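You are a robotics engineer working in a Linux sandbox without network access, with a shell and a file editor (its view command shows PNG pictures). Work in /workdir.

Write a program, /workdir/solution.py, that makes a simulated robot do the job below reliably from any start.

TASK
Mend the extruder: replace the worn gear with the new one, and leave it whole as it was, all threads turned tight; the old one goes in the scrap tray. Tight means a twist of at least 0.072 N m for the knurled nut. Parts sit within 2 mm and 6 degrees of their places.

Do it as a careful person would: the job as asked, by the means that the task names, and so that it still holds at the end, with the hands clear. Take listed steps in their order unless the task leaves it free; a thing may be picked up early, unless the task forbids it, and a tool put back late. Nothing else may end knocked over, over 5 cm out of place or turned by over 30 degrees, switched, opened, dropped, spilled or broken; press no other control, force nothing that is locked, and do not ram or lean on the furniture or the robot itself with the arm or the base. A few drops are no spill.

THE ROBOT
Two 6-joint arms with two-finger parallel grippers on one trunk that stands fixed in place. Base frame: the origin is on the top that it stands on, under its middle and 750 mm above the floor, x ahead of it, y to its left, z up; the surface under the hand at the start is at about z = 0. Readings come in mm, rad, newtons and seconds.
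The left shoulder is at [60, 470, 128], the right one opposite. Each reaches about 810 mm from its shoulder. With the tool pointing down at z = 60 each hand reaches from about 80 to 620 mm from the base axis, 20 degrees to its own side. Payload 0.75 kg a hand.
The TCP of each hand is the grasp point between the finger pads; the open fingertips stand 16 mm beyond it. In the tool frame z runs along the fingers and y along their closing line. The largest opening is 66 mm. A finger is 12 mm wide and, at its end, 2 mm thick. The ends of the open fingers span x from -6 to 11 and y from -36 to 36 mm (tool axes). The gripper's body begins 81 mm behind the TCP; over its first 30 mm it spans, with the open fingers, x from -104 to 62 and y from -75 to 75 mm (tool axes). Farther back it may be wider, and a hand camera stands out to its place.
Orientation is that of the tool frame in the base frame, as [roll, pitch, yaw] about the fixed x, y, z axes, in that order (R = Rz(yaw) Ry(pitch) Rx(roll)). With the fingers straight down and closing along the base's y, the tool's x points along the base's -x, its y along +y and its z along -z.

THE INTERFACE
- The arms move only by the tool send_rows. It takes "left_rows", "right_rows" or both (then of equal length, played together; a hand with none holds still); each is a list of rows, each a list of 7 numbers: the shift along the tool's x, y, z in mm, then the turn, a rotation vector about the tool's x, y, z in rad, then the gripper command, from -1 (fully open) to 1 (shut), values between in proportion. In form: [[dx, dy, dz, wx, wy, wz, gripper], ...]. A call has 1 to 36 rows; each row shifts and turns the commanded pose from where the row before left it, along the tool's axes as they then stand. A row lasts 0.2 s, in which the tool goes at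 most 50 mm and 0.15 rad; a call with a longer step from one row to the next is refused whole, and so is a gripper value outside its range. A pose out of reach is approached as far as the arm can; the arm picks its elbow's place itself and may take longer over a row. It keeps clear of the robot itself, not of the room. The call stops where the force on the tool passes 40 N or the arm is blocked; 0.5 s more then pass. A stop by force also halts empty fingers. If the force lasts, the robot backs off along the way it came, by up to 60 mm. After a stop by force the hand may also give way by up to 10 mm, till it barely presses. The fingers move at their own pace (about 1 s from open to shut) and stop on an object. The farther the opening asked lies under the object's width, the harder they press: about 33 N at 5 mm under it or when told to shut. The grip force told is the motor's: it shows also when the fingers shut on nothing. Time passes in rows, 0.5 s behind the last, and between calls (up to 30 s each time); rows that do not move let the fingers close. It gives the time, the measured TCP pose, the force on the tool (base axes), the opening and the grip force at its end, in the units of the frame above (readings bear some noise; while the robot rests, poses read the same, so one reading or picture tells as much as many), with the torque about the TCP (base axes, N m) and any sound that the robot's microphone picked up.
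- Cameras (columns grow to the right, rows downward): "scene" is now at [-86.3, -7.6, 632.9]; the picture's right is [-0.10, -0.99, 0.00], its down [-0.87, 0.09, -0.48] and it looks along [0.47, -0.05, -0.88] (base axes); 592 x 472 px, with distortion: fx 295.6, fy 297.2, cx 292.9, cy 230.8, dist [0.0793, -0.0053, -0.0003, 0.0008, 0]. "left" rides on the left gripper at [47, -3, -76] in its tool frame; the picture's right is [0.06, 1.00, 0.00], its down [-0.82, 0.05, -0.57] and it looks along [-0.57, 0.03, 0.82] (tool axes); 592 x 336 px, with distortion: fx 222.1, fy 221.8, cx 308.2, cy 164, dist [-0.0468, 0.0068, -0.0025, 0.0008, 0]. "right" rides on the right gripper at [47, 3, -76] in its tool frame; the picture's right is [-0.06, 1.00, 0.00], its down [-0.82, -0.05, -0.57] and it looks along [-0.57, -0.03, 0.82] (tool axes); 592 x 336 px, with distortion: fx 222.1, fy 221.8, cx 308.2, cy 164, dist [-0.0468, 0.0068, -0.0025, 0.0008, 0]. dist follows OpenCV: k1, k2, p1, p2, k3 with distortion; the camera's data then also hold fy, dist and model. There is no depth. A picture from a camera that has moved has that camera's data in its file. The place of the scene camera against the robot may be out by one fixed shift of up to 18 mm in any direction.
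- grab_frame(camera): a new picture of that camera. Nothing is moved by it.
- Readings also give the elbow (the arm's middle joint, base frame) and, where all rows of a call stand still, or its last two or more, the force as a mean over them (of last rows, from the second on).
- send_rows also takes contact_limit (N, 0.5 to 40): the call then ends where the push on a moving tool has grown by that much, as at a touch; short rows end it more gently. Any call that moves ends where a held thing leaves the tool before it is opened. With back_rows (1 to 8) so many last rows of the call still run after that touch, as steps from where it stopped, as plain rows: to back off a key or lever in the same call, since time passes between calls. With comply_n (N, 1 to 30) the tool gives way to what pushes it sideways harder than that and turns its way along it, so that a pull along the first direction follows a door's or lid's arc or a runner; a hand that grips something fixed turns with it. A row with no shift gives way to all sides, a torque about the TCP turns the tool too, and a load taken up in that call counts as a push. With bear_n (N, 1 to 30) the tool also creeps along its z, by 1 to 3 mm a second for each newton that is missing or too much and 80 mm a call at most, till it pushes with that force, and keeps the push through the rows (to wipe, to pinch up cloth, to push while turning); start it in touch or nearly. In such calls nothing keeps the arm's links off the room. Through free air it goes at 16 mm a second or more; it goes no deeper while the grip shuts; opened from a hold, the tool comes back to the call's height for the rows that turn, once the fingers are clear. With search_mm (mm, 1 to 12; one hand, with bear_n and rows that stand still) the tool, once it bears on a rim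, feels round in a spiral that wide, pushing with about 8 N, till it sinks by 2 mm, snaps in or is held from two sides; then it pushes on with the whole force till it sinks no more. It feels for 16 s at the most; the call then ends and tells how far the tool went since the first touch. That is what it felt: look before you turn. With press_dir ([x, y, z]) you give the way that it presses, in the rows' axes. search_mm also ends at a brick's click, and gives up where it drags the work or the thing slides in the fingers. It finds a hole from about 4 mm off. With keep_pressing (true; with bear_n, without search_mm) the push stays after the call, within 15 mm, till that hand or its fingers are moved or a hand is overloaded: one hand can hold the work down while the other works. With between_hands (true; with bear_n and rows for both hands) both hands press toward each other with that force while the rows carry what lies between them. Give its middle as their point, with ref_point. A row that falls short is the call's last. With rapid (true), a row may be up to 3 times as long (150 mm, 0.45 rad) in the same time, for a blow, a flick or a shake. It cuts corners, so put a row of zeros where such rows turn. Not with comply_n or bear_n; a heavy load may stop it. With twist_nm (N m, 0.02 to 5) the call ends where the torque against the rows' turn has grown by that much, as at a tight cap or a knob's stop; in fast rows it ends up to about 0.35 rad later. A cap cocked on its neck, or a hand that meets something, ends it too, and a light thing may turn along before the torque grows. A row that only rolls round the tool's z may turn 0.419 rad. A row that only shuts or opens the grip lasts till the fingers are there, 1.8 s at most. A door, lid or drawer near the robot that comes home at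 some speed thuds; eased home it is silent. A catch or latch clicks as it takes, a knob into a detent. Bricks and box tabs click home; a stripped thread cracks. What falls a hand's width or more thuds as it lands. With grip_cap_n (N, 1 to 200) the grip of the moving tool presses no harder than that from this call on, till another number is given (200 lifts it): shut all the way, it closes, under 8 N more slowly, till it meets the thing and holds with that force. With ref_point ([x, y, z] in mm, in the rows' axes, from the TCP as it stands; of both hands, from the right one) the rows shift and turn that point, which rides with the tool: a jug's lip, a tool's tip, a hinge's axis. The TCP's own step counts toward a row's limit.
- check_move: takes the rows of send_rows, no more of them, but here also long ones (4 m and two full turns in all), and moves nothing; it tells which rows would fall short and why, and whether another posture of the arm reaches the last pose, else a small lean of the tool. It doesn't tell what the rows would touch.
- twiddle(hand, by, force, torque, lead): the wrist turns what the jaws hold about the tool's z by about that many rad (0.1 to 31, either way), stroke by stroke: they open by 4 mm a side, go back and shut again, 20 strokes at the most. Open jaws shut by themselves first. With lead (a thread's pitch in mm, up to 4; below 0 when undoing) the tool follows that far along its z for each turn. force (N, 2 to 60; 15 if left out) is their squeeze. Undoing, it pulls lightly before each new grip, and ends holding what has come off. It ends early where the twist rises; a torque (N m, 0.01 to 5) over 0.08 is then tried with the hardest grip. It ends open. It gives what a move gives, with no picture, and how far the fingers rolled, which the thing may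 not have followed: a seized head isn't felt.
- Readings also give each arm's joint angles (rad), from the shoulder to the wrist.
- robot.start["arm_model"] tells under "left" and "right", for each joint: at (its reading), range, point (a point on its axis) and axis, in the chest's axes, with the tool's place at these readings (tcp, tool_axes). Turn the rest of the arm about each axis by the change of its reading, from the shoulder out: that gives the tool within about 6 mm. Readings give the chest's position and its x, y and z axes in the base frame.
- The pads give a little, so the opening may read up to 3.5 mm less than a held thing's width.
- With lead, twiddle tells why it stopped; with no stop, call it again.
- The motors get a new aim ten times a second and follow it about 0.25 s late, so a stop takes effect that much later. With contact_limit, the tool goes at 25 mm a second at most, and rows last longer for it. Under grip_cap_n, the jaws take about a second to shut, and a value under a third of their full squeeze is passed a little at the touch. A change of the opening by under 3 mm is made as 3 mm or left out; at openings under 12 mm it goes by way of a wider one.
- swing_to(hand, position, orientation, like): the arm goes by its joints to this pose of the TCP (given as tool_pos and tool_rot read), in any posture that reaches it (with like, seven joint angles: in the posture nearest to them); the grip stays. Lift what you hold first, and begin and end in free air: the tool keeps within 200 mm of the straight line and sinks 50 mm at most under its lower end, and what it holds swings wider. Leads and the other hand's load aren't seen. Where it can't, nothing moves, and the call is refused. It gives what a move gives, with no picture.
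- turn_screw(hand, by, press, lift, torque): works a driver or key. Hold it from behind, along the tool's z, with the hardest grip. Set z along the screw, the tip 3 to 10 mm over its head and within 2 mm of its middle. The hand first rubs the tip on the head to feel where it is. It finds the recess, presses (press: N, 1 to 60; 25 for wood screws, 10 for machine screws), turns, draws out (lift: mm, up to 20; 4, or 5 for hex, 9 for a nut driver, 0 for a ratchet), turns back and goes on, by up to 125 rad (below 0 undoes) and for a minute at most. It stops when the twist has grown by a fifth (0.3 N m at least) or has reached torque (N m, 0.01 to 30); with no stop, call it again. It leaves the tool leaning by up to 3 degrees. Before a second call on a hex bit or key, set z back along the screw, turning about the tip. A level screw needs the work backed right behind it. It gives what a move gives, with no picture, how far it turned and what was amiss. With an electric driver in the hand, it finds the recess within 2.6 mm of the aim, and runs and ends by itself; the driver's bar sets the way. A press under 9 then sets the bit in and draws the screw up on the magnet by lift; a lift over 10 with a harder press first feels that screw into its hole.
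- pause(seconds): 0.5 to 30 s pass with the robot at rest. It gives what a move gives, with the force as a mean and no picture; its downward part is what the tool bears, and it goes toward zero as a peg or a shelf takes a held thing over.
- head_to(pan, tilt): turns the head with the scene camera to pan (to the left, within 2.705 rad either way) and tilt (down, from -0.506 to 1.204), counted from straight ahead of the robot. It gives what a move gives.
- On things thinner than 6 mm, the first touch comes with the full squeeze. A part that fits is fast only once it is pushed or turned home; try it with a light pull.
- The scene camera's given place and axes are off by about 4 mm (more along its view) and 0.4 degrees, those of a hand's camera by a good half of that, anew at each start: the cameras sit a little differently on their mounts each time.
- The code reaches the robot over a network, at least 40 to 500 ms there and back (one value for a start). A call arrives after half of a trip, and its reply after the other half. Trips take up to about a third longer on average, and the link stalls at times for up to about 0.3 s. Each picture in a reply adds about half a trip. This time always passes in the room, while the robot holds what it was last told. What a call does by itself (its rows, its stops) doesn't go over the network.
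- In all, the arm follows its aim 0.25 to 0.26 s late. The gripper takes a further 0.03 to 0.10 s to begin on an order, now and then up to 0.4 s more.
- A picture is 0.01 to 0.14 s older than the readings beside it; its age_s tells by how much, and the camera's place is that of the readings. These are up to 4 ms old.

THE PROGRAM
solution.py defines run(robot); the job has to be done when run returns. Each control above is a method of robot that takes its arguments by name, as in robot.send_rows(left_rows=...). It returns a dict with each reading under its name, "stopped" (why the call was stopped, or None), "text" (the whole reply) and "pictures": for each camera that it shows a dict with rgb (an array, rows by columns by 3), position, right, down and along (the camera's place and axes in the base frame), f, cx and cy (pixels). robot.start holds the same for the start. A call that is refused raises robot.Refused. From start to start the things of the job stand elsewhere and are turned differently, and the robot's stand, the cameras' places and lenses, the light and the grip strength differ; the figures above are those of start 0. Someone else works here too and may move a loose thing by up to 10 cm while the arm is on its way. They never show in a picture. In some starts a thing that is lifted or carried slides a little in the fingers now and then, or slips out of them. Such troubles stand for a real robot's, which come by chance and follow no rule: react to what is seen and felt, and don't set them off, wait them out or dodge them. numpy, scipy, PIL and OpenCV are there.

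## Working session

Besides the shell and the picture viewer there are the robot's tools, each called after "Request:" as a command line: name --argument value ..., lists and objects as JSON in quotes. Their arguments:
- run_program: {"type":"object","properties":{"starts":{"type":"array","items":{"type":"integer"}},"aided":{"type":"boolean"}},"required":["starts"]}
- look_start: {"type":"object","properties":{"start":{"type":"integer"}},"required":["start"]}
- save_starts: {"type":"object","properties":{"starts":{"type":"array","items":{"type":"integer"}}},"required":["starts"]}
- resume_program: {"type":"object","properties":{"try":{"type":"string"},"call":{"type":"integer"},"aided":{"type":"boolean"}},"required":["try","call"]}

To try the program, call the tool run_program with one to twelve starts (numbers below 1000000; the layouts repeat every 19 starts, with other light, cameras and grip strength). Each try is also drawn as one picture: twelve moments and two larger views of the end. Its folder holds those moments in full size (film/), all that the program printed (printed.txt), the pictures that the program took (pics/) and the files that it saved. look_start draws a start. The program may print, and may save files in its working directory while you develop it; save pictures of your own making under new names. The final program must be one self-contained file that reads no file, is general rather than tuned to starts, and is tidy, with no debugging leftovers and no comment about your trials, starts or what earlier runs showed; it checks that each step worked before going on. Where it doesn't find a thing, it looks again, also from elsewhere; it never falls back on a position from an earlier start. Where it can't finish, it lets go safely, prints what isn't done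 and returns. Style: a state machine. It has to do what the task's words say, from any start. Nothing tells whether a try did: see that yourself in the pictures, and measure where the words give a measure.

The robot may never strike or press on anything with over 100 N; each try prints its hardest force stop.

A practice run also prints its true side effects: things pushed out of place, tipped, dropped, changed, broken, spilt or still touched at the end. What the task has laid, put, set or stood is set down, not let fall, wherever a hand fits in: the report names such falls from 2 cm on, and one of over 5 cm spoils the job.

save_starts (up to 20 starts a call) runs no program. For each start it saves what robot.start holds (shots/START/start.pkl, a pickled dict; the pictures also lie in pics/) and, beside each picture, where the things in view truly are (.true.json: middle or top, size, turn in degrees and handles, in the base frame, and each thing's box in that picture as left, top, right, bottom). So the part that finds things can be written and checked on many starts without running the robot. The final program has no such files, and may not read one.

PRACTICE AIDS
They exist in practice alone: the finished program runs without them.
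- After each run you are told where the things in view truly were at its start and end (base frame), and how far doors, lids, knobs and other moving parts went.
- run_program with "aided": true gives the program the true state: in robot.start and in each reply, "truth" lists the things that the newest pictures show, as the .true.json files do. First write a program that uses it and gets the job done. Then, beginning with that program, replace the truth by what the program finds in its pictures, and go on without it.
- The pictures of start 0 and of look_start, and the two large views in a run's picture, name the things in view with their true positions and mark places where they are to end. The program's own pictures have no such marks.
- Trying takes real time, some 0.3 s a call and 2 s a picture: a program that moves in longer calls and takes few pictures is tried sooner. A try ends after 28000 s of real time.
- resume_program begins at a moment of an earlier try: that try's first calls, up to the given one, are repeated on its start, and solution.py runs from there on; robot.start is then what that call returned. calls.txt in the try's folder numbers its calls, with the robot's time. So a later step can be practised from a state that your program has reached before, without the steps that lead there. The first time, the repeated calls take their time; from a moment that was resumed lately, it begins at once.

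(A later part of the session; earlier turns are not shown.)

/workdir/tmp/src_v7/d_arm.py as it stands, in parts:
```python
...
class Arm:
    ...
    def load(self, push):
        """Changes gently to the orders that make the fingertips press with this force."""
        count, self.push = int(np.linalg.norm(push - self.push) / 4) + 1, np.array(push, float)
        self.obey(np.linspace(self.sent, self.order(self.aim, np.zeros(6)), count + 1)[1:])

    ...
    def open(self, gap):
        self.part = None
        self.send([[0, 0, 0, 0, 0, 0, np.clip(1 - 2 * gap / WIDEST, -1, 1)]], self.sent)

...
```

```bash
cd /workdir/tmp; cat s2.py; cat t.py; cat v7.py; cat v4.py; cat v15.py; cat mv.py; cat ../dev/wrap.py
```

```text
import sys,glob,re
for d in sorted(glob.glob(f'/workdir/runs/{sys.argv[1]}_*'),key=lambda d:int(d.split('start')[1])):
    if len(sys.argv)>2 and d.split('start')[1] not in sys.argv[2:]:continue
    out=[];last=None
    for l in open(d+'/say.txt'):
        m=re.match(r'\[(\d+) (\d+)s\] +(.*)',l)
        if not m:
            if re.match(r'\w[\w.]*(Error|Trouble|Slipped|Refused)',l):out.append(l.strip())
            continue
        n,t=m[1],m[3]
        if t.startswith('INJECTED'):x='INJ '+re.sub(r' \[.*','',t[9:])
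        elif t.startswith('lies'):x=re.sub(r"\.0|'[a-z ]+', ",'',t)
        elif t.startswith('Trouble'):x=re.sub(r'Trouble in |the |\(right hand\)|; the commanded.*|stopped in','',t)[:70]
        elif t.startswith('Not done'):x='NOT DONE'
        elif t.startswith('STATE check'):x='check'
        else:continue
        if x==last:out[-1]+='+'
        else:out.append(n+' '+x)
        last=x
    print(d.split('/')[-1],'|',' ; '.join(out[:int(14)]),'...' if len(out)>14 else '')
import sys,re
L=open(f'/workdir/runs/{sys.argv[1]}/say.txt').read().split('\n')
a=int(sys.argv[2]);b=int(sys.argv[3]) if len(sys.argv)>3 else 1e9
for l in L:
    m=re.match(r'\[(\d+) ',l)
    if m and a<=int(m[1])<=b and 'Traceback' not in l:print(re.sub(r' +',' ',l)[:170])
# crops around a base-frame point: RUN x y z views...
import sys;sys.path.insert(0,'/workdir/dev')
from dbg import *
run=sys.argv[1];p=np.array(sys.argv[2:5],float);L=pickle.load(open(f'/workdir/runs/{run}/log.pkl','rb'));ims=[]
for i in sys.argv[5:]:
    e=L[int(i)];v=View(e['picture'],e['camera'],e['balance']);size=int(70*222/np.linalg.norm(p-e['camera'][:3,3]))
    ims.append(tag(zoom(v.picture,*np.int32(v.project(p)-size/2),size,size,241/size,1)[:240,:240].copy(),i))
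sheet(ims,min(5,len(ims)))
import os;os.environ['OMP_NUM_THREADS']='1'
import sys;sys.path.insert(0,'/workdir/dev')
from dbg import *
def job(run,ck):return pickle.load(open(glob.glob(f'/workdir/runs/{run}/ck_{ck}_*')[0],'rb'))
def view(run,i):
    e=pickle.load(open(f'/workdir/runs/{run}/log.pkl','rb'))[i];v=View(e['picture'],e['camera'],e['balance']);v.hidden=e['hidden'];return v
if __name__=='__main__':
  j=job('039_start17',395)
  for i in (45,46,47,49,50,51,53,59):
    v=view('039_start17',i);T=j.recognise(v,j.worn,np.array([198,37,9.]),70 if i in(45,49) else 4)
    print(i,None if T is None else (app(T,[0,0,9]),T[:3,2],np.round(v.likeness(worn_gear_shape(),T),2)))
  for r in ('039_start16','039_start9','039_start17'):
    j=job(r,55);v=view(r,19);T=j.recognise(v,j.new,app(job(r,64).new.pose,[0,0,9]),4)
    print(r,None if T is None else (app(T,[0,0,9]),T[:3,2],np.round(v.likeness(new_gear_shape(),T),2)))
from v4 import *
run=sys.argv[1];L=pickle.load(open(f'/workdir/runs/{run}/log.pkl','rb'));ims=[]
for i in map(int,sys.argv[2:]):
    v=view(run,i);f=max((f for f in L[i]['fits'] if len(f[0])>8),key=lambda f:f[4]);ims.append(draw(v,f[0],f[3],130,3))
    G=[f for f in L[i]['fits'] if len(f[0])<8]
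    if G:f=max(G,key=lambda f:f[4]);ims.append(draw(v,f[0],f[3],65,6));print(i,f[4])
sheet(ims,3)
# when did things move?  RUN names...
import pickle,sys,numpy as np,re
run=sys.argv[1];C=pickle.load(open(f'/workdir/runs/{run}/calls.pkl','rb'));last={}
states=[(int(m[1]),m[2]) for m in (re.match(r'\[(\d+) .*STATE (\w+)',l) for l in open(f'/workdir/runs/{run}/say.txt')) if m]
for c in C:
    for x in c[3].get('truth') or []:
        if x['name'] in sys.argv[3:] and 'centre' in x:
            v=np.r_[x['centre'],x['yaw']];o=last.setdefault(x['name'],v)
            if np.abs(v-o).max()>=float(sys.argv[2]):
                r=c[3];k=c[2];side='left' if 'left_rows' in k else 'right'
                print(c[0],[s for n,s in states if n<c[0]][-1],x['name'],v-o,c[1],side,len(k.get(side+'_rows',[])),r.get(side+'_tool_pos'),r.get(side+'_tool_rot'),r.get(side+'_finger_gap'))
            last[x['name']]=v
"""Dev harness: logs what job.py does, checkpoints its state before each state, and can resume."""
import sys,pickle,os,time,traceback,builtins;sys.path.insert(0,'/workdir/dev')
import job
from job import *
np.set_printoptions(precision=2,suppress=True,linewidth=220)
class Counting:
    def __init__(s,robot,n=0):s._r=robot;s.n=n;s.t=robot.start['time'];s.start=robot.start;s.Refused=robot.Refused;s.truth=None;s.last=None
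    def __getattr__(s,k):
        f=getattr(s._r,k)
        def g(**kw):
            s.n+=1;r=f(**kw);s.t=r.get('time',s.t)
            if r.get('truth'):s.truth=r['truth']
            if 'time' in r:s.last=r
            CALLS.append((s.n,k,kw,{a:b for a,b in r.items() if a!='pictures'}))
            if r.get('stopped'):say('STOPPED',r['stopped'])
            if r.get('heard'):say('HEARD',r['heard'])
            return r
        return g
LAST=[None];R=None;LOG=[];CALLS=[];OUT=open('say.txt','w',buffering=1)
def say(*a):builtins.print(f'[{R.n} {R.t:.0f}s]',*a,file=OUT)
def hook(cls,name,after):
    f=getattr(cls,name)
    def g(s,*a,**k):
        n=R.n;r=f(s,*a,**k);after(s,a,k,r,R.n-n);return r
    g.__name__=name;setattr(cls,name,g)
def deg(T):return np.degrees(rotvec(T[:3,:3]))
def install():
    def onfit(v,a,k,r,n):
        if not hasattr(v,'id'):v.id=len(LOG);LOG.append(dict(picture=v.picture,camera=v.camera,balance=v.balance,hidden=v.hidden,n=R.n,fits=[],truth=R.truth,q=getattr(v,'q',None),gap=getattr(v,'gap',None)))
        LOG[v.id]['fits'].append((a[0],a[1],a[2],r[0],r[1]))
    hook(View,'fit',onfit)
    def onfind(v,a,k,r,n):
        if a[2] in (8,12):return
        if len(a[0])<5 and a[3] is not FREE:say(' like',np.round(v.likeness(a[0],r[0]),2))
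        c=[0,0,max(s.z1 for s in a[0])-10];say(' find v%s'%getattr(v,'id','-'),round(r[1],2),'at',r[0][:3,3],round(np.degrees(yaw_of(r[0])),1),'moved',app(r[0],c)-app(a[1][0],c))
    hook(View,'find',onfind)
    hook(Arm,'settle',lambda s,a,k,r,n:say(' settle',n,app(s.tool(),[0,0,14])-app(a[0],[0,0,14]),np.degrees(rotvec(s.tool()[:3,:3]@a[0][:3,:3].T))))
    hook(Arm,'glide',lambda s,a,k,r,n:say(' glide',round(a[0],1),r,'lag',(s.tool()-s.aimed())[:3,3],'z',round(s.tool()[2,3],1),'Fz',[c[3][s.side+'_contact_force'][2] for c in CALLS[len(CALLS)-n:]]))
    if not os.environ.get('QUIET'):hook(Arm,'roll',lambda s,a,k,r,n:say(' roll',round(a[0],2),'lag',(s.tool()-s.aimed())[:3,3],'J6',round(1000*(s.sent-s.q)[5],1),'M',s.moment,'F',s.force,'gap',s.gap,R.last[s.side+'_finger_force']))
    hook(Arm,'bear',lambda s,a,k,r,n:say(' bear',a[0],n,'moved',(s.tool()-s.aimed())[:3,3],'F',s.force))
    hook(Arm,'load',lambda s,a,k,r,n:say('  load',a[0],'at',s.tool()[:3,3],'F',s.force))
    hook(Job,'plan_hold',lambda s,a,k,r,n:say(' plan',np.degrees(r[0]),r[1],np.degrees(r[2:])))
    job.print=say
    hook(Job,'lift_seen',lambda s,a,k,r,n:say(' lift',a[0].name,r,[(round(f[4],2),(inv(s.frame)@f[3])[:3,3]-a[0].seat) for f in [max((f for f in LOG[-1]['fits'] if f[2][5]==3),key=lambda f:f[4])]]))
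    hook(Job,'recognise',lambda s,a,k,r,n:say(' recognise',['v%s'%getattr(v,'id','-') for v in a[0]],a[1].name,None if r is None else (app(r,a[1].middle),r[:3,2],[round(v.likeness(a[1].shape(),v.fit(a[1].shape(),r,STANDING)[0])[0],2) for v in a[0]])))
    hook(Job,'spot',lambda s,a,k,r,n:say(' spot v%d'%(len(LOG)-1),n,a[1].name,app(a[1].pose,a[1].middle),a[1].pose[:3,2],round(LAST[0].likeness(a[1].shape(),a[1].pose)[0],2)))
    hook(Arm,'look',lambda s,a,k,r,n:LAST.__setitem__(0,r))
    hook(Job,'glance',lambda s,a,k,r,n:say(' glance v%d'%(len(LOG)-1),r is not None,round(max(f[4] for f in LOG[-1]['fits'] if len(f[0])>8),2),s.frame[:3,3],round(np.degrees(yaw_of(s.frame)),1)))
    hook(Job,'likely_places',lambda s,a,k,r,n:say(' places',[np.int32(p[:2]).tolist() for p in r[:12]]))
    hook(Arm,'shut',lambda s,a,k,r,n:say(' shut',s.gap))
    hook(Arm,'fit_offsets',lambda s,a,k,r,n:say(' offsets',np.degrees(s.offset),'eye',s.eye[:3,3],'T',r[:3,3],round(np.degrees(yaw_of(r)),1)))
    hook(Job,'measure_hold',lambda s,a,k,r,n:say(' hold v%d'%a[1].id,round(max(f[4] for f in LOG[a[1].id]['fits']),2),a[0].hold[:3,3],deg(hand([0,0,0],0)@a[0].hold)))
    hook(Job,'choose_grip',lambda s,a,k,r,n:say(' grip',r[0][:3,3],'z',r[0][:3,2],r[1:],'ease',round(a[0].ease(r[0])),'righting',np.round(a[1].righting(inv(r[0])@a[1].pose),2),tr(*[n for n in('knurled nut','extruder cover','worn gear','new gear') if a[1].name in n])))
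    hook(Job,'put_down',lambda s,a,k,r,n:say(' put',a[0].tool()[:3,3],a[0].tool()[:3,2],tr('knurled nut','extruder cover','worn gear','new gear')))
def dump(j,name):
    r=j.robot;m=j.mishaps;j.mishaps=j.robot=j.right.robot=j.left.robot=None;pickle.dump(j,open(name,'wb'));j.robot=j.right.robot=j.left.robot=r;j.mishaps=m
def tr(*names):
    return [(t['name'],t['centre'],t['yaw'],t['tilt']) for t in R.truth or [] if 'centre' in t and t['name'] in (names or('extruder','knurled nut','extruder cover','worn gear','new gear'))]
def start(robot,ckpt=None):
    global R
    R=Counting(robot,int(ckpt.split('ck_')[1].split('_')[0]) if ckpt else 0);install()
    if not ckpt:return Job(R)
    j=pickle.load(open('/workdir/runs/'+ckpt,'rb'));j.robot=j.right.robot=j.left.robot=R;j.right.push=j.right.push+np.zeros(3);j.left.push=j.left.push+np.zeros(3)
    fresh=Job(R);j.mishaps=fresh.mishaps;j.arms=j.right,j.left;j.right.other,j.left.other=j.left,j.right
    for p,f in zip(j.parts,fresh.parts):p.grip=f.grip
    for a,b in [(j,fresh),(j.right,fresh.right),(j.left,fresh.left),*zip(j.parts,fresh.parts)]:
        for k,v in vars(b).items():
            if not hasattr(a,k):setattr(a,k,v)
    return j
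STATES=[]
def main(robot,ckpt=None,first='stand_clear',then=None,stop=None,faults=(),limit=2300):
    j=start(robot,ckpt);inject(j,faults)
    try:
        state=getattr(j,first) if first else None
        while state:
            dump(j,f'ck_{R.n}_{state.__name__}.pkl');say('STATE',state.__name__,tr())
            if state.__name__==stop or R.t>limit or j.troubles['search']>1:say('Not done: cut');break
            state=j.step(state) if hasattr(j,'step') else state()
        dump(j,f'ck_{R.n}_end.pkl')
        if then:then(j)
    except Exception:
        say(traceback.format_exc());dump(j,f'ck_{R.n}_crash.pkl')
    finally:
        pickle.dump(LOG,open('log.pkl','wb'));pickle.dump(CALLS,open('calls.pkl','wb'))

# ---- fault injection: ('drop', part index, k-th travel with it, fraction, lean deg) / ('fool', state, visit, what, dx, dy, dyaw)
def inject(j,faults):
    count=Counter();travel=Arm.travel;step=Job.step
    def t(s,target):
        if s.part is None:return travel(s,target)
        k=j.parts.index(s.part);count[k]+=1
        for f in faults:
            if f[:3]==('drop',k,count[k]):
                aims=s.route(target);n=int(round(f[3]*len(aims)))
                if n:s.play(aims[:n])
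                T=s.aimed()
                if f[4]:
                    s.go(hand(T[:3,3],s.bearing(T[:3,3])+1.5));T=s.aimed();s.go(T@pose(turn([0,-np.radians(f[4]),0])))
                p=s.part;s.open(p.width+14);say('INJECTED drop',p.name,s.tool()[:3,3]);s.go(T);s.read(R.pause(seconds=1));say('  lies',tr(*[n for n in('knurled nut','extruder cover','worn gear','new gear') if p.name in n]));s.part=p
                s.send([[0,0,0,0,0,0,1]],s.sent)
        return travel(s,target)
    def st(s,state):
        for f in faults:
            if f[:3]==('fool',state.__name__,s.visits[state.__name__]+1):
                say('INJECTED',f);D=lambda T:shift(f[4],f[5])@T@upright([0,0,0],np.radians(f[6]))
                if f[3]=='frame':s.set_frame(D(s.frame))
                elif f[3]=='scrap':s.scrap=D(s.scrap)
                else:s.parts[f[3]].pose=D(s.parts[f[3]].pose)
        return step(s,state)
    Arm.travel=t;Job.step=st
def number():return int(os.getcwd().split('start')[-1].split('_')[0])
```

```bash
cd /workdir/tmp; python s2.py 044 2>&1 | grep -E "start(78|80|84|85|88)" | fold -w 250
```

```text
044_start78 | 283 INJ drop knurled nut ; 285 lies [([139, -36, 9], -108, 90), ([51, -171, 7], -141, 0)] ; 286 take_off_nut: knurled nut has slipped out ; 615 INJ drop cover ; 617 lies [([172, -220, 120], 179, 1)] ; 618 fit_cover: cover has slipped ou
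t ; 973 check 
044_start80 | 384 INJ drop worn gear ; 386 lies [([142, -133, 9], 37, 90)] ; 387 take_off_gear: worn gear has slipped out ; 446 take_off_gear: fingers shut to 0.0 mm, not 18 mm ; 735 scrap_gear: worn gear may have rolled ; 1126 INJ drop knurled nut ;
 1128 lies [([109, -106, 7], 69, 180), ([68, -250, 89], -94, 0)] ; 1129 fit_nut: knurled nut has slipped out ; 1353 fit_nut: knurled nut does not go on ; 1518 check 
044_start84 | 366 INJ drop worn gear ; 368 lies [([275, -26, 9], 140, 0)] ; 369 take_off_gear: worn gear has slipped out ; 427 scrap_gear: left hand does not get to its place+ ; 687 INJ drop cover ; 689 lies [([134, -170, 13], -38, 157)] ; 690 fit_co
ver: cover has slipped out ; 745 rescue: cover has slipped out ; 1104 check 
044_start85 | 567 INJ drop new gear ; 569 lies [([151, -50, 18], -94, 0)] ; 570 fit_gear: new gear has slipped out ; 878 INJ drop knurled nut ; 880 lies [([78, -142, 89], -74, 180), ([91, -157, 89], -11, 0)] ; 881 fit_nut: knurled nut has slipped out
 ; 1078 rescue: right arm was stopped:  row 15 : force on tool passed its limi ; 1086 recover: right arm was stopped:  row 3 : force on tool passed its limi++++++ ; 1144 recover: knurled nut has slipped out ; 1151 NOT DONE 
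044_start88 | 395 INJ drop worn gear ; 397 lies [([210, -145, 9], 173, 90)] ; 398 take_off_gear: worn gear has slipped out ; 462 scrap_gear: worn gear may have rolled ; 688 INJ drop knurled nut ; 690 lies [([82, -247, 7], -80, 0), ([124, -131, 7], -1
09, 0)] ; 691 fit_nut: knurled nut has slipped out ; 948 screw_down: extruder is not where it was ; 1005 check 
```

```bash
cd /workdir/tmp; python t.py 044_start78 605 720 | cut -c1-200; echo; python t.py 044_start84 686 830 | grep -v -E "settle|glide" | cut -c1-200
```

```text
[606 904s] settle 2 [0.04 0.68 0.52] [-0.02 0. -0.08]
[610 907s] glide -9 False lag [-0.6 -0.03 1.54] z 17.1 Fz [2.2, 1.6, 1.3, 11.3]
[611 908s] load [0. 0. 0.] at [ 181.73 -323.99 17.06] F [ 0.5 0.3 -0.8]
[612 910s] shut 41.2
[615 918s] INJECTED drop cover [ 179.79 -215.12 132.82]
[617 921s] lies [('extruder cover', [172.0, -220.0, 120.0], 179.0, 1)]
[618 922s] Trouble in fit_cover: the cover has slipped out
[618 922s] STATE recover [('extruder', [178.0, -189.0, 46.0], -140.0, 0), ('extruder cover', [172.0, -220.0, 120.0], 179.0, 1), ('new gear', [178.0, -189.0, 63.0], -123.0
[619 923s] load [0. 0. 0.] at [ 179.2 -215.32 132.44] F [ 0.5 -0.7 0.7]
[623 928s] load [0. 0. 0.] at [190.01 335.76 201.28] F [-0.6 0.3 -0.7]
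[627 931s] glance v71 True 0.74 [ 185.68 -189.02 0.7 ] -140.2
[627 931s] STATE search [('extruder', [178.0, -189.0, 46.0], -140.0, 0), ('extruder cover', [172.0, -220.0, 120.0], 179.0, 1), ('new gear', [178.0, -189.0, 63.0], -123.0,
[631 936s] glance v72 True 0.75 [ 185.88 -188.92 0.67] -140.3
[634 942s] glance v73 True 0.69 [ 186.28 -189.16 0.12] -140.1
[637 951s] glance v74 True 0.88 [ 185.81 -188.86 0.75] -140.4
[637 951s] lift cover None [(0.27, array([-0.29, 0.01, -3.07]))]
[641 959s] places [[138, -273], [219, -96], [201, 48], [179, -215], [172, -258], [114, -189], [256, -188], [199, -119], [137, -268], [241, 143], [239, 200], [186, 199]]
[644 962s] recognise ['v75'] cover (array([ 136.47, -268.4 , 1.39]), array([-0., -0., 1.]), [np.float64(1.12)])
[653 980s] recognise ['v76', 'v77', 'v78'] cover (array([ 136.32, -269.28, 3.79]), array([0., 0., 1.]), [np.float64(1.07), np.float64(1.18), np.float64(1.19)])
[653 980s] STATE fit_cover [('extruder', [178.0, -189.0, 46.0], -140.0, 0), ('extruder cover', [172.0, -220.0, 120.0], 179.0, 1), ('new gear', [178.0, -189.0, 63.0], -123
[657 988s] spot v79 3 cover [ 136.71 -269.33 4.54] [-0. 0. 1.] 1.2
[657 988s] grip [ 133.17 -269.96 16.43] z [ 0. 0. -1.] (42, 60) ease -11 righting [0. 0.] [('extruder cover', [172.0, -220.0, 120.0], 179.0, 1)]
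[661 994s] settle 2 [-0.03 -0.72 -0.37] [ 0.03 -0.14 -0.65]
[665 1000s] settle 4 [ 0.62 -0.36 -0.1 ] [-0.18 -0.13 -0.06]
[669 1003s] glide -9 False lag [ 0.18 -0.71 0.34] z 16.8 Fz [0.9, 1.1, 1.8, 10.7]
[670 1004s] load [0. 0. 0.] at [ 133.26 -270.87 16.87] F [ 0.2 -1.3 0.2]
[671 1006s] shut 41.2
[675 1014s] hold v80 0.77 [ 3.55 0.11 17.16] [ 2.11 0.31 -179.98]
[675 1014s] glance v80 True 0.89 [ 185.78 -188.83 0.43] -140.2
[678 1018s] settle 3 [-0.76 0.74 0.69] [ 0.05 -0.01 0.15]
[680 1020s] hold v81 0.71 [ 3.44 0.08 17.24] [ 2.23 0.27 -179.97]
[680 1020s] glance v81 True 0.98 [ 186.21 -188.8 0.6 ] -140.1
[684 1025s] settle 4 [-0.05 -0.48 0.42] [-0.04 0.03 -0.12]
[694 1033s] glide -10 True lag [-0.29 -0.04 -0.49] z 100.3 Fz [1.4, 1.2, 1.1, 1.6, 1.0, 1.2, 1.9, 1.3, 1.1, 0.6]
[695 1034s] shut 41.2
[701 1041s] glide -23.2 False lag [ 0.51 -0.03 1.44] z 90.6 Fz [1.1, 1.4, 1.0, 0.8, 5.9, 10.8]
[702 1041s] load [0. 0. 0.] at [ 189.69 -186.36 90.58] F [-1.7 -1.9 -0.1]
[705 1045s] STATE fit_nut [('extruder', [178.0, -189.0, 46.0], -140.0, 0), ('extruder cover', [178.0, -189.0, 77.0], -50.0, 179), ('new gear', [178.0, -189.0, 63.0], -123
[709 1050s] spot v82 3 knurled nut [ 59.82 -170.67 6.03] [-0. -0. 1.] 1.3
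[709 1050s] grip [ 58.45 -169.22 19.88] z [ 0. 0. -1.] (18, 36) ease 24 righting [-0. 0.] [('knurled nut', [62.0, -254.0, 7.0], 177.0, 0), ('knurled nut', [51.0, -171.0, 
[713 1058s] settle 2 [ 0.73 -0.6 0.28] [-0.18 -0.01 -0.49]
[717 1064s] settle 4 [-0.4 -0.47 0.36] [-0.34 0.1 0.04]
[718 1065s] shut 16.2

[687 1127s] INJECTED drop cover [ 185.64 -155.42 136.89]
[689 1129s] lies [('extruder cover', [134.0, -170.0, 13.0], -38.0, 157)]
[690 1131s] Trouble in fit_cover: the cover has slipped out
[690 1131s] STATE recover [('extruder', [197.0, -157.0, 46.0], -124.0, 0), ('extruder cover', [134.0, -170.0, 13.0], -38.0, 157), ('new gear', [197.0, -157.0, 63.0], 64.0
[691 1132s] load [0. 0. 0.] at [ 184.16 -156.35 135.69] F [ 0.7 -0.5 -1.2]
[693 1134s] load [0. 0. 0.] at [189.53 340.52 203.54] F [ 0.5 -1.5 1.6]
[697 1137s] glance v81 True 0.9 [ 191.95 -156.98 0.55] -123.3
[697 1137s] STATE search [('extruder', [197.0, -157.0, 46.0], -124.0, 0), ('extruder cover', [134.0, -170.0, 13.0], -38.0, 157), ('new gear', [197.0, -157.0, 63.0], 64.0,
[701 1145s] glance v82 True 0.79 [ 192.13 -157.16 0.55] -123.2
[704 1151s] glance v83 True 0.74 [ 192.06 -157.24 0.89] -123.1
[707 1161s] glance v84 True 0.92 [ 192.25 -157.01 0.98] -123.2
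[707 1161s] lift cover None [(0.26, array([ 0.33, 0. , -3.41]))]
[711 1169s] places [[120, -168], [225, -6], [189, 15], [285, 33], [184, -156], [124, -178], [184, -86], [199, -227], [260, -135], [123, -169], [231, 250], [154, 284]]
[714 1174s] recognise ['v85'] cover (array([ 131.19, -169.05, 3.73]), array([-0., 0., 1.]), [np.float64(1.21)])
[723 1191s] recognise ['v86', 'v87', 'v88'] cover (array([ 130.87, -169.29, 2.24]), array([-0., 0., 1.]), [np.float64(1.2), np.float64(0.77), np.float64(1.03)])
[723 1191s] STATE rescue [('extruder', [197.0, -157.0, 46.0], -124.0, 0), ('extruder cover', [134.0, -170.0, 13.0], -38.0, 157), ('new gear', [197.0, -157.0, 63.0], 64.0,
[729 1206s] spot v89 3 cover [ 130.76 -168.81 1.3 ] [-0. 0. 1.] 1.16
[729 1206s] grip [ 127.86 -166.69 13.19] z [ 0. 0. -1.] (42, 60) ease -41 righting [0. 0.] [('extruder cover', [134.0, -170.0, 13.0], -38.0, 157)]
[741 1225s] load [0. 0. 0.] at [ 127.19 -167.38 16.55] F [ 0.3 1. -1.3]
[742 1227s] shut 41.1
[744 1231s] STOPPED stopped in row 9 (right hand): the held thing left the tool; the commanded pose is now the measured one
[744 1231s] HEARD thud
[745 1233s] Trouble in rescue: the cover has slipped out
[745 1233s] STATE recover [('extruder', [197.0, -157.0, 46.0], -124.0, 0), ('extruder cover', [141.0, -183.0, 13.0], -34.0, 154), ('new gear', [197.0, -157.0, 63.0], 64.0
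[746 1234s] load [0. 0. 0.] at [ 124.65 -156.18 134.59] F [ 0. 0.5 -1.6]
[750 1239s] load [0. 0. 0.] at [190.84 340.32 205.54] F [-0.2 -0.4 -0.9]
[754 1243s] glance v90 True 0.91 [ 192.23 -156.86 0.7 ] -123.6
[754 1243s] STATE search [('extruder', [197.0, -157.0, 46.0], -124.0, 0), ('extruder cover', [141.0, -183.0, 13.0], -34.0, 154), ('new gear', [197.0, -157.0, 63.0], 64.0,
[758 1250s] places [[126, -186], [225, -6], [189, 15], [285, 30], [126, -156], [124, -177], [185, -86], [199, -227], [260, -135], [132, -183], [231, 250], [154, 284]]
[761 1255s] recognise ['v91'] cover (array([ 137.17, -183.82, 9.44]), array([-0., -0., 1.]), [np.float64(1.21)])
[770 1273s] recognise ['v92', 'v93', 'v94'] cover (array([ 136.68, -184.16, 9.32]), array([-0., -0., 1.]), [np.float64(1.22), np.float64(0.97), np.float64(0.79)])
[770 1273s] STATE rescue [('extruder', [197.0, -157.0, 46.0], -124.0, 0), ('extruder cover', [141.0, -183.0, 13.0], -34.0, 154), ('new gear', [197.0, -157.0, 63.0], 64.0,
[776 1287s] spot v95 3 cover [ 136.53 -183.89 9.35] [-0. -0. 1.] 1.24
[776 1287s] grip [ 134.55 -186.9 21.24] z [ 0. 0. -1.] (42, 60) ease -39 righting [0. 0.] [('extruder cover', [141.0, -183.0, 13.0], -34.0, 154)]
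[788 1308s] load [0. 0. 0.] at [ 133.67 -187.26 18.11] F [ 0.4 0.9 -1.5]
[789 1310s] shut 41.1
[794 1322s] hold v96 0.47 [ 3.99 -0. 13.27] [ -0.09 -0.04 -180. ]
[800 1331s] load [0. 0. 0.] at [143.01 -16.78 16.18] F [-0.4 -1. -0.8]
[801 1332s] load [0. 0. 0.] at [142.92 -17.29 16.18] F [-1. -3.6 -0.3]
[804 1336s] put [142.87 -16.39 64.34] [-0. -0.01 -1. ] [('extruder cover', [142.0, -18.0, 5.0], 105.0, 180), ('new gear', [197.0, -157.0, 63.0], 64.0, 0), ('knurled nut',
[804 1336s] STATE search [('extruder', [197.0, -157.0, 46.0], -124.0, 0), ('extruder cover', [142.0, -18.0, 5.0], 105.0, 180), ('new gear', [197.0, -157.0, 63.0], 64.0, 0
[808 1342s] places [[141, -18], [189, 18], [228, -6], [180, 87], [140, -18], [185, -86], [124, -177], [260, -135], [199, -227], [135, -16], [154, 284], [231, 250]]
[811 1347s] recognise ['v97'] cover (array([136.03, -18.92, 3.66]), array([-0., 0., 1.]), [np.float64(1.3)])
[820 1370s] recognise ['v98', 'v99', 'v100'] cover (array([136.37, -19.47, 4.22]), array([0., 0., 1.]), [np.float64(1.22), np.float64(1.35), np.float64(1.39)])
[820 1370s] STATE fit_cover [('extruder', [197.0, -157.0, 46.0], -124.0, 0), ('extruder cover', [142.0, -18.0, 5.0], 105.0, 180), ('new gear', [197.0, -157.0, 63.0], 64.0
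[825 1385s] spot v101 4 cover [136.7 -19.02 4.6 ] [0. 0. 1.] 1.25
[825 1385s] grip [137.64 -22.5 16.46] z [ 0. 0. -1.] (42, 60) ease 0 righting [-0. 0.] [('extruder cover', [142.0, -18.0, 5.0], 105.0, 180)]
```

```bash
cd /workdir/tmp; python v7.py 044_start78 136.7 -269.3 8 76 77 78 79; cp a.png b.png; python - <<'E'
from v4 import *
L=pickle.load(open('/workdir/runs/044_start78/log.pkl','rb'))
for i,e in enumerate(L):
    if 60<i<100:print(i,e['n'],e['camera'][:3,3],len(e['fits']))
E
cat ../dev/dbg.py
```

```text
61 448 [ 180.32 -140.53  198.06] 2
62 479 [ 192.45 -112.5   133.04] 1
63 494 [156.88 -34.71 140.52] 2
64 507 [203.56 122.76 172.53] 1
65 510 [214.39 124.36 143.41] 1
66 526 [214.38 -48.2  137.39] 2
67 536 [ 188.09 -234.7   222.39] 3
68 540 [ 187.74 -232.7   192.89] 3
69 578 [ 186.26 -233.97  189.96] 2
70 600 [ 178.23 -368.8   132.85] 2
71 627 [ 179.22 -237.6   235.95] 4
72 631 [ 157.55 -237.81  203.34] 10
73 634 [ 138.9  -154.73  202.67] 10
74 637 [ 233.53 -205.61  200.64] 10
75 644 [ 102.5  -305.24  210.87] 61
76 653 [  99.8  -301.79  127.12] 13
77 653 [ 164.81 -306.45  126.4 ] 13
78 653 [ 171.28 -240.36  126.73] 13
79 657 [ 177.59 -251.08  128.26] 2
80 675 [ 144.83 -211.34  213.82] 3
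81 680 [ 150.87 -211.99  194.18] 2
82 709 [  27.62 -205.84  132.1 ] 2
83 722 [ 218.14 -177.45  219.84] 3
84 727 [ 216.64 -183.24  196.1 ] 3
85 749 [ 219.68 -181.1   188.89] 2
86 760 [ 221.9  -181.99  189.97] 2
87 770 [ 222.85 -181.68  189.42] 2
88 780 [ 221.82 -182.53  187.96] 2
89 789 [ 221.89 -183.24  188.21] 2
90 801 [ 220.64 -183.66  187.3 ] 2
91 811 [ 219.62 -184.3   186.25] 2
92 821 [ 190.42 -260.03  186.02] 2
93 835 [ 193.3  -260.98  184.13] 2
94 849 [  82.25 -301.76  132.58] 2
95 861 [ 220.13 -138.87  218.28] 3
96 866 [ 221.64 -143.06  196.98] 3
97 887 [ 227.55 -141.32  187.92] 2
98 899 [ 226.43 -140.71  189.38] 2
99 911 [ 225.79 -139.3   189.25] 2
import sys,pickle,json,glob;sys.path.insert(0,'/workdir/dev')
from job import *
np.set_printoptions(precision=2,suppress=True,linewidth=200)
def zoom(pic,x,y,w,h,k,gam=0.7):
    im=cv2.cvtColor(pic['rgb'],cv2.COLOR_RGB2BGR)
    im=cv2.warpAffine(im,np.array([[k,0,-x*k],[0,k,-y*k]],float),(int(w*k),int(h*k)),flags=cv2.INTER_CUBIC)
    return (255*(im/255.)**gam).astype(np.uint8)
def sheet(ims,n,path='/workdir/tmp/a.png'):
    ims=list(ims)
    while len(ims)%n:ims.append(ims[0]*0)
    cv2.imwrite(path,np.vstack([np.hstack(ims[i:i+n]) for i in range(0,len(ims),n)]))
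def tag(im,t):
    cv2.putText(im,str(t),(4,14),0,.5,(0,255,255),1,cv2.LINE_AA);return im
def draw(v,solids,T,size=150,k=3,label=''):
    c=v.project([0,0,max(s.z1 for s in solids)*.7],T);o=np.int32(c-size/2);im=zoom(v.picture,*o,size,size,k)
    P,uv,nv,ti,w=v.borders(solids,T)
    if len(P):
        q,s=v.edges_near(uv,nv,ti,2)
        for u,z,ww in zip(uv,q,s):
            cv2.circle(im,tuple(np.int32((u-o)*k*16)),16,(255,255,0) if ww>0 and np.linalg.norm(u-z)<.8 else (255,0,255),-1,cv2.LINE_AA,4)
    return tag(im,label)
def campose(pic): return pose(Rotation.from_matrix(np.array([pic['right'],pic['down'],pic['along']]).T).as_matrix(),pic['position'])
def truth(s):
    T={}
    for f in sorted(glob.glob(f'/workdir/shots/{s}/pics/*.true.json')):
        J=json.load(open(f));J=J if isinstance(J,list) else J.get('things',J)
        for t in J:T.setdefault(t['name'],t)
    return T
```

View /workdir/tmp/b.png

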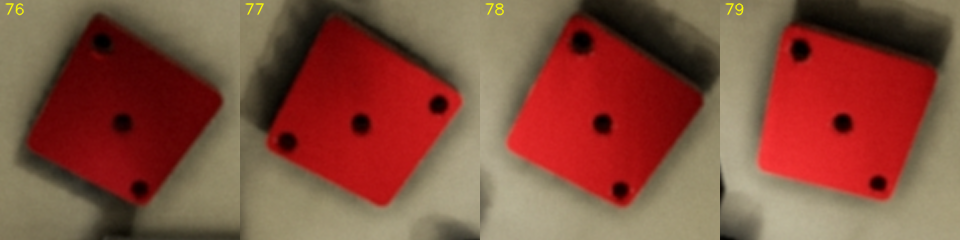

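```bash
cd /workdir/tmp; python t.py 044_start85 870 1160 | grep -v -E "settle" | cut -c1-190 | head -150
```

```text
[875 1446s] shut 16.3
[878 1454s] INJECTED drop knurled nut [ 55.87 -126.51 142.12]
[880 1457s] lies [('knurled nut', [78.0, -142.0, 89.0], -74.0, 180), ('knurled nut', [91.0, -157.0, 89.0], -11.0, 0)]
[881 1459s] Trouble in fit_nut: the knurled nut has slipped out
[881 1459s] STATE recover [('extruder', [74.0, -143.0, 46.0], -84.0, 0), ('extruder cover', [74.0, -143.0, 77.0], -85.0, 0), ('new gear', [74.0, -143.0, 63.0], -162.0, 0)
[882 1460s] load [0. 0. 0.] at [ 56.67 -126.73 142. ] F [ 0.6 0.5 -0.6]
[884 1462s] load [0. 0. 0.] at [180.6 328.8 208.75] F [ 0. -1. -1.2]
[888 1466s] glance v88 True 0.9 [ 70.21 -141.11 0.03] -84.0
[888 1466s] STATE search [('extruder', [74.0, -143.0, 46.0], -84.0, 0), ('extruder cover', [74.0, -143.0, 77.0], -85.0, 0), ('new gear', [74.0, -143.0, 63.0], -162.0, 0),
[892 1473s] glance v89 True 0.89 [ 70.1 -141.13 0.16] -84.0
[895 1479s] glance v90 True 0.89 [ 69.92 -141.3 -0.32] -83.7
[898 1486s] glance v91 True 0.9 [ 69.89 -141.09 0.25] -83.8
[898 1486s] lift knurled nut None [(0.12, array([-0.06, -0.02, 3.76]))]
[902 1492s] places [[21, -120], [207, 54], [225, 186], [56, -126], [19, -91], [108, -81], [31, -200], [120, -190], [277, 219], [225, 181], [284, 21], [188, -96]]
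[905 1499s] recognise ['v92'] knurled nut (array([ 33.2 , -127.46, 88.6 ]), array([-0.99, 0.16, -0. ]), [np.float64(0.79)])
[914 1519s] recognise ['v93', 'v94', 'v95'] knurled nut None
[918 1530s] recognise ['v96'] knurled nut None
[921 1539s] recognise ['v97'] knurled nut (array([257.3 , 214.82, 8.98]), array([0.93, 0.36, 0. ]), [np.float64(0.92)])
[930 1560s] recognise ['v98', 'v99', 'v100'] knurled nut None
[934 1571s] recognise ['v101'] knurled nut None
[937 1578s] recognise ['v102'] knurled nut (array([62.73, 90.48, 9.13]), array([ 1. , 0.01, -0. ]), [np.float64(0.92)])
[947 1602s] recognise ['v103', 'v104', 'v105'] knurled nut None
[951 1613s] recognise ['v106'] knurled nut (array([ 115.09, -166.87, 8.35]), array([0.99, 0.14, 0. ]), [np.float64(0.73)])
[960 1630s] recognise ['v107', 'v108', 'v109'] knurled nut None
[963 1635s] recognise ['v110'] knurled nut (array([ 36.47, -157.18, 19.56]), array([-0.09, 1. , 0. ]), [np.float64(0.7)])
[972 1652s] recognise ['v111', 'v112', 'v113'] knurled nut None
[975 1657s] recognise ['v114'] knurled nut (array([ 115.59, -171.88, 7.9 ]), array([1. , 0.1, 0. ]), [np.float64(0.81)])
[984 1675s] recognise ['v115', 'v116', 'v117'] knurled nut None
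[988 1685s] recognise ['v118'] knurled nut None
[991 1693s] recognise ['v119'] knurled nut (array([261.7 , 201.47, 9.19]), array([-0.94, -0.34, 0. ]), [np.float64(0.8)])
[1000 1714s] recognise ['v120', 'v121', 'v122'] knurled nut None
[1004 1724s] recognise ['v123'] knurled nut None
[1007 1730s] recognise ['v124'] knurled nut (array([163.81, -99.69, 8.7 ]), array([ 0.05, 1. , -0. ]), [np.float64(0.72)])
[1016 1749s] recognise ['v125', 'v126', 'v127'] knurled nut None
[1019 1758s] recognise ['v128'] knurled nut (array([146.84, 14.47, 9.27]), array([ 1. , -0.02, 0. ]), [np.float64(0.8)])
[1028 1779s] recognise ['v129', 'v130', 'v131'] knurled nut None
[1032 1790s] recognise ['v132'] knurled nut None
[1036 1800s] recognise ['v133'] knurled nut None
[1039 1806s] recognise ['v134'] knurled nut None
[1042 1814s] recognise ['v135'] knurled nut (array([ 73.32, -140.17, 89.73]), array([-0., -0., -1.]), [np.float64(0.94)])
[1051 1831s] recognise ['v136', 'v137', 'v138'] knurled nut (array([ 73.7 , -140.73, 89.57]), array([-0., -0., -1.]), [np.float64(0.7), np.float64(0.82), np.float64(1.09)
[1051 1831s] STATE rescue [('extruder', [74.0, -143.0, 46.0], -84.0, 0), ('extruder cover', [74.0, -143.0, 77.0], -85.0, 0), ('new gear', [74.0, -143.0, 63.0], -162.0, 0)
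[1060 1848s] spot v140 6 knurled nut [ 87.16 -154.94 89.15] [ 0. -0. -1.] 0.91
[1060 1848s] grip [ 94.4 -159.21 96.5 ] z [-0.43 0.25 -0.87] (18, 36) ease 100 righting [0.66 1.95] [('knurled nut', [78.0, -142.0, 89.0], -74.0, 180), ('knurled nut', [9
[1073 1868s] glide -9 True lag [-0.2 0.05 0.17] z 93.7 Fz [1.6, 1.7, 1.0, 1.6, 1.8, 1.7]
[1074 1869s] load [0. 0. 0.] at [ 94.31 -159.16 93.47] F [-0.6 -0.8 -1. ]
[1075 1870s] shut 16.3
[1077 1878s] STOPPED stopped in row 15 (right hand): the force on the tool passed its limit at 55 N (the readings are from after the stop); the commanded pose is now the 
[1078 1880s] Trouble in rescue: the right arm was stopped: stopped in row 15 (right hand): the force on the tool passed its limit at 55 N (the readings are from after the
[1078 1880s] STATE recover [('extruder', [144.0, -208.0, 46.0], -91.0, 0), ('extruder cover', [143.0, -208.0, 77.0], -92.0, 1), ('new gear', [143.0, -208.0, 63.0], -169.0
[1079 1881s] load [0. 0. 0.] at [ 152.79 -220.03 99.92] F [ 0.8 -2.5 7. ]
[1081 1884s] load [0. 0. 0.] at [183.46 331.75 203.84] F [ 0.5 0.4 -0.8]
[1083 1887s] STOPPED stopped in row 5 (right hand): the force on the tool passed its limit at 63 N (the readings are from after the stop); the commanded pose is now the m
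[1085 1890s] STOPPED stopped in row 3 (right hand): the force on the tool passed its limit at 48 N (the readings are from after the stop); the commanded pose is now the m
[1086 1892s] Trouble in recover: the right arm was stopped: stopped in row 3 (right hand): the force on the tool passed its limit at 48 N (the readings are from after the
[1086 1892s] STATE recover [('extruder', [148.0, -211.0, 46.0], -87.0, 0), ('extruder cover', [148.0, -211.0, 77.0], -87.0, 1), ('new gear', [148.0, -211.0, 63.0], -165.0
[1087 1893s] load [0. 0. 0.] at [ 160.62 -223.55 97.53] F [ 0.3 -2.7 7.6]
[1089 1896s] load [0. 0. 0.] at [179.89 327.74 207.14] F [ 0.2 -1.2 -1.4]
[1091 1898s] STOPPED stopped in row 5 (right hand): the force on the tool passed its limit at 66 N (the readings are from after the stop); the commanded pose is now the m
[1093 1902s] STOPPED stopped in row 3 (right hand): the force on the tool passed its limit at 56 N (the readings are from after the stop); the commanded pose is now the m
[1094 1904s] Trouble in recover: the right arm was stopped: stopped in row 3 (right hand): the force on the tool passed its limit at 56 N (the readings are from after the
[1094 1904s] STATE recover [('extruder', [160.0, -216.0, 46.0], -81.0, 0), ('extruder cover', [160.0, -216.0, 77.0], -81.0, 1), ('new gear', [160.0, -216.0, 63.0], -159.0
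[1095 1905s] load [0. 0. 0.] at [ 173.15 -225.87 97.66] F [-0.4 -2.7 1. ]
[1097 1907s] load [0. 0. 0.] at [176.01 323.33 209.62] F [-1. -0.9 -1.6]
[1099 1910s] STOPPED stopped in row 5 (right hand): the force on the tool passed its limit at 64 N (the readings are from after the stop); the commanded pose is now the m
[1101 1914s] STOPPED stopped in row 3 (right hand): the force on the tool passed its limit at 65 N (the readings are from after the stop); the commanded pose is now the m
[1102 1915s] Trouble in recover: the right arm was stopped: stopped in row 3 (right hand): the force on the tool passed its limit at 65 N (the readings are from after the
[1102 1915s] STATE recover [('extruder', [172.0, -220.0, 46.0], -74.0, 0), ('extruder cover', [172.0, -220.0, 77.0], -74.0, 1), ('new gear', [172.0, -220.0, 63.0], -151.0
[1103 1916s] load [0. 0. 0.] at [ 186.15 -227.98 97.71] F [ 0.6 -3.3 2.7]
[1105 1919s] load [0. 0. 0.] at [173.05 320.02 212.82] F [ 0.7 -0.4 -0.6]
[1108 1923s] STOPPED stopped in row 6 (right hand): the force on the tool passed its limit at 62 N (the readings are from after the stop); the commanded pose is now the m
[1110 1927s] STOPPED stopped in row 3 (right hand): the force on the tool passed its limit at 48 N (the readings are from after the stop); the commanded pose is now the m
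[1111 1928s] Trouble in recover: the right arm was stopped: stopped in row 3 (right hand): the force on the tool passed its limit at 48 N (the readings are from after the
[1111 1928s] STATE recover [('extruder', [182.0, -223.0, 46.0], -67.0, 0), ('extruder cover', [182.0, -223.0, 77.0], -67.0, 0), ('new gear', [182.0, -223.0, 63.0], -145.0
[1112 1930s] load [0. 0. 0.] at [ 197.57 -228.06 97.85] F [ 1.3 -2.5 2.4]
[1114 1932s] load [0. 0. 0.] at [183.16 331.36 205.63] F [ 0.6 -0.2 -1.4]
[1116 1935s] STOPPED stopped in row 6 (right hand): the force on the tool passed its limit at 56 N (the readings are from after the stop); the commanded pose is now the m
[1118 1938s] STOPPED stopped in row 3 (right hand): the force on the tool passed its limit at 49 N (the readings are from after the stop); the commanded pose is now the m
[1119 1940s] Trouble in recover: the right arm was stopped: stopped in row 3 (right hand): the force on the tool passed its limit at 49 N (the readings are from after the
[1119 1940s] STATE recover [('extruder', [195.0, -225.0, 46.0], -69.0, 0), ('extruder cover', [195.0, -225.0, 77.0], -69.0, 1), ('new gear', [195.0, -225.0, 63.0], -147.0
[1120 1941s] load [0. 0. 0.] at [ 209.27 -230.32 98. ] F [ 0.2 -1.6 3.9]
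[1122 1944s] load [0. 0. 0.] at [180.78 327.22 208.93] F [-1.1 -0.3 -0.3]
[1124 1947s] STOPPED stopped in row 6 (right hand): the force on the tool passed its limit at 50 N (the readings are from after the stop); the commanded pose is now the m
[1126 1950s] STOPPED stopped in row 3 (right hand): the force on the tool passed its limit at 64 N (the readings are from after the stop); the commanded pose is now the m
[1127 1952s] Trouble in recover: the right arm was stopped: stopped in row 3 (right hand): the force on the tool passed its limit at 64 N (the readings are from after the
[1127 1952s] STATE recover [('extruder', [208.0, -229.0, 46.0], -70.0, 0), ('extruder cover', [208.0, -229.0, 77.0], -70.0, 0), ('new gear', [208.0, -229.0, 63.0], -148.0
[1128 1953s] load [0. 0. 0.] at [ 221.91 -233.35 97.83] F [-0.2 -2. 1.6]
[1130 1955s] load [0. 0. 0.] at [176.31 323.63 212.43] F [ 0.6 -1.2 -0.7]
[1132 1958s] STOPPED stopped in row 6 (right hand): the force on the tool passed its limit at 56 N (the readings are from after the stop); the commanded pose is now the m
[1134 1962s] STOPPED stopped in row 3 (right hand): the force on the tool passed its limit at 61 N (the readings are from after the stop); the commanded pose is now the m
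[1135 1963s] Trouble in recover: the right arm was stopped: stopped in row 3 (right hand): the force on the tool passed its limit at 61 N (the readings are from after the
[1135 1963s] STATE recover [('extruder', [223.0, -232.0, 46.0], -71.0, 0), ('extruder cover', [223.0, -232.0, 77.0], -71.0, 0), ('new gear', [223.0, -232.0, 63.0], -149.0
[1136 1964s] load [0. 0. 0.] at [ 233.45 -233.96 97.76] F [-2.1 -3.3 5.4]
[1138 1967s] load [0. 0. 0.] at [172.75 320.42 215.52] F [-0.6 -0.6 -2.3]
[1141 1971s] STOPPED stopped in row 5 (right hand): the held thing left the tool; the commanded pose is now the measured one
[1143 1975s] STOPPED stopped in row 3 (right hand): the force on the tool passed its limit at 48 N (the readings are from after the stop); the commanded pose is now the m
[1144 1976s] Trouble in recover: the knurled nut has slipped out
[1144 1976s] STATE recover [('extruder', [241.0, -244.0, 46.0], -77.0, 0), ('extruder cover', [241.0, -244.0, 77.0], -77.0, 0), ('new gear', [241.0, -244.0, 63.0], -154.0
[1145 1978s] load [0. 0. 0.] at [ 249.94 -235.56 97.3 ] F [ 0.3 -1.4 0.7]
[1149 1983s] load [0. 0. 0.] at [183.15 330.96 204.63] F [-0.7 -0.7 -1.9]
[1151 1988s] Not done: the nuts are not both tight; the last check is not passed
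```

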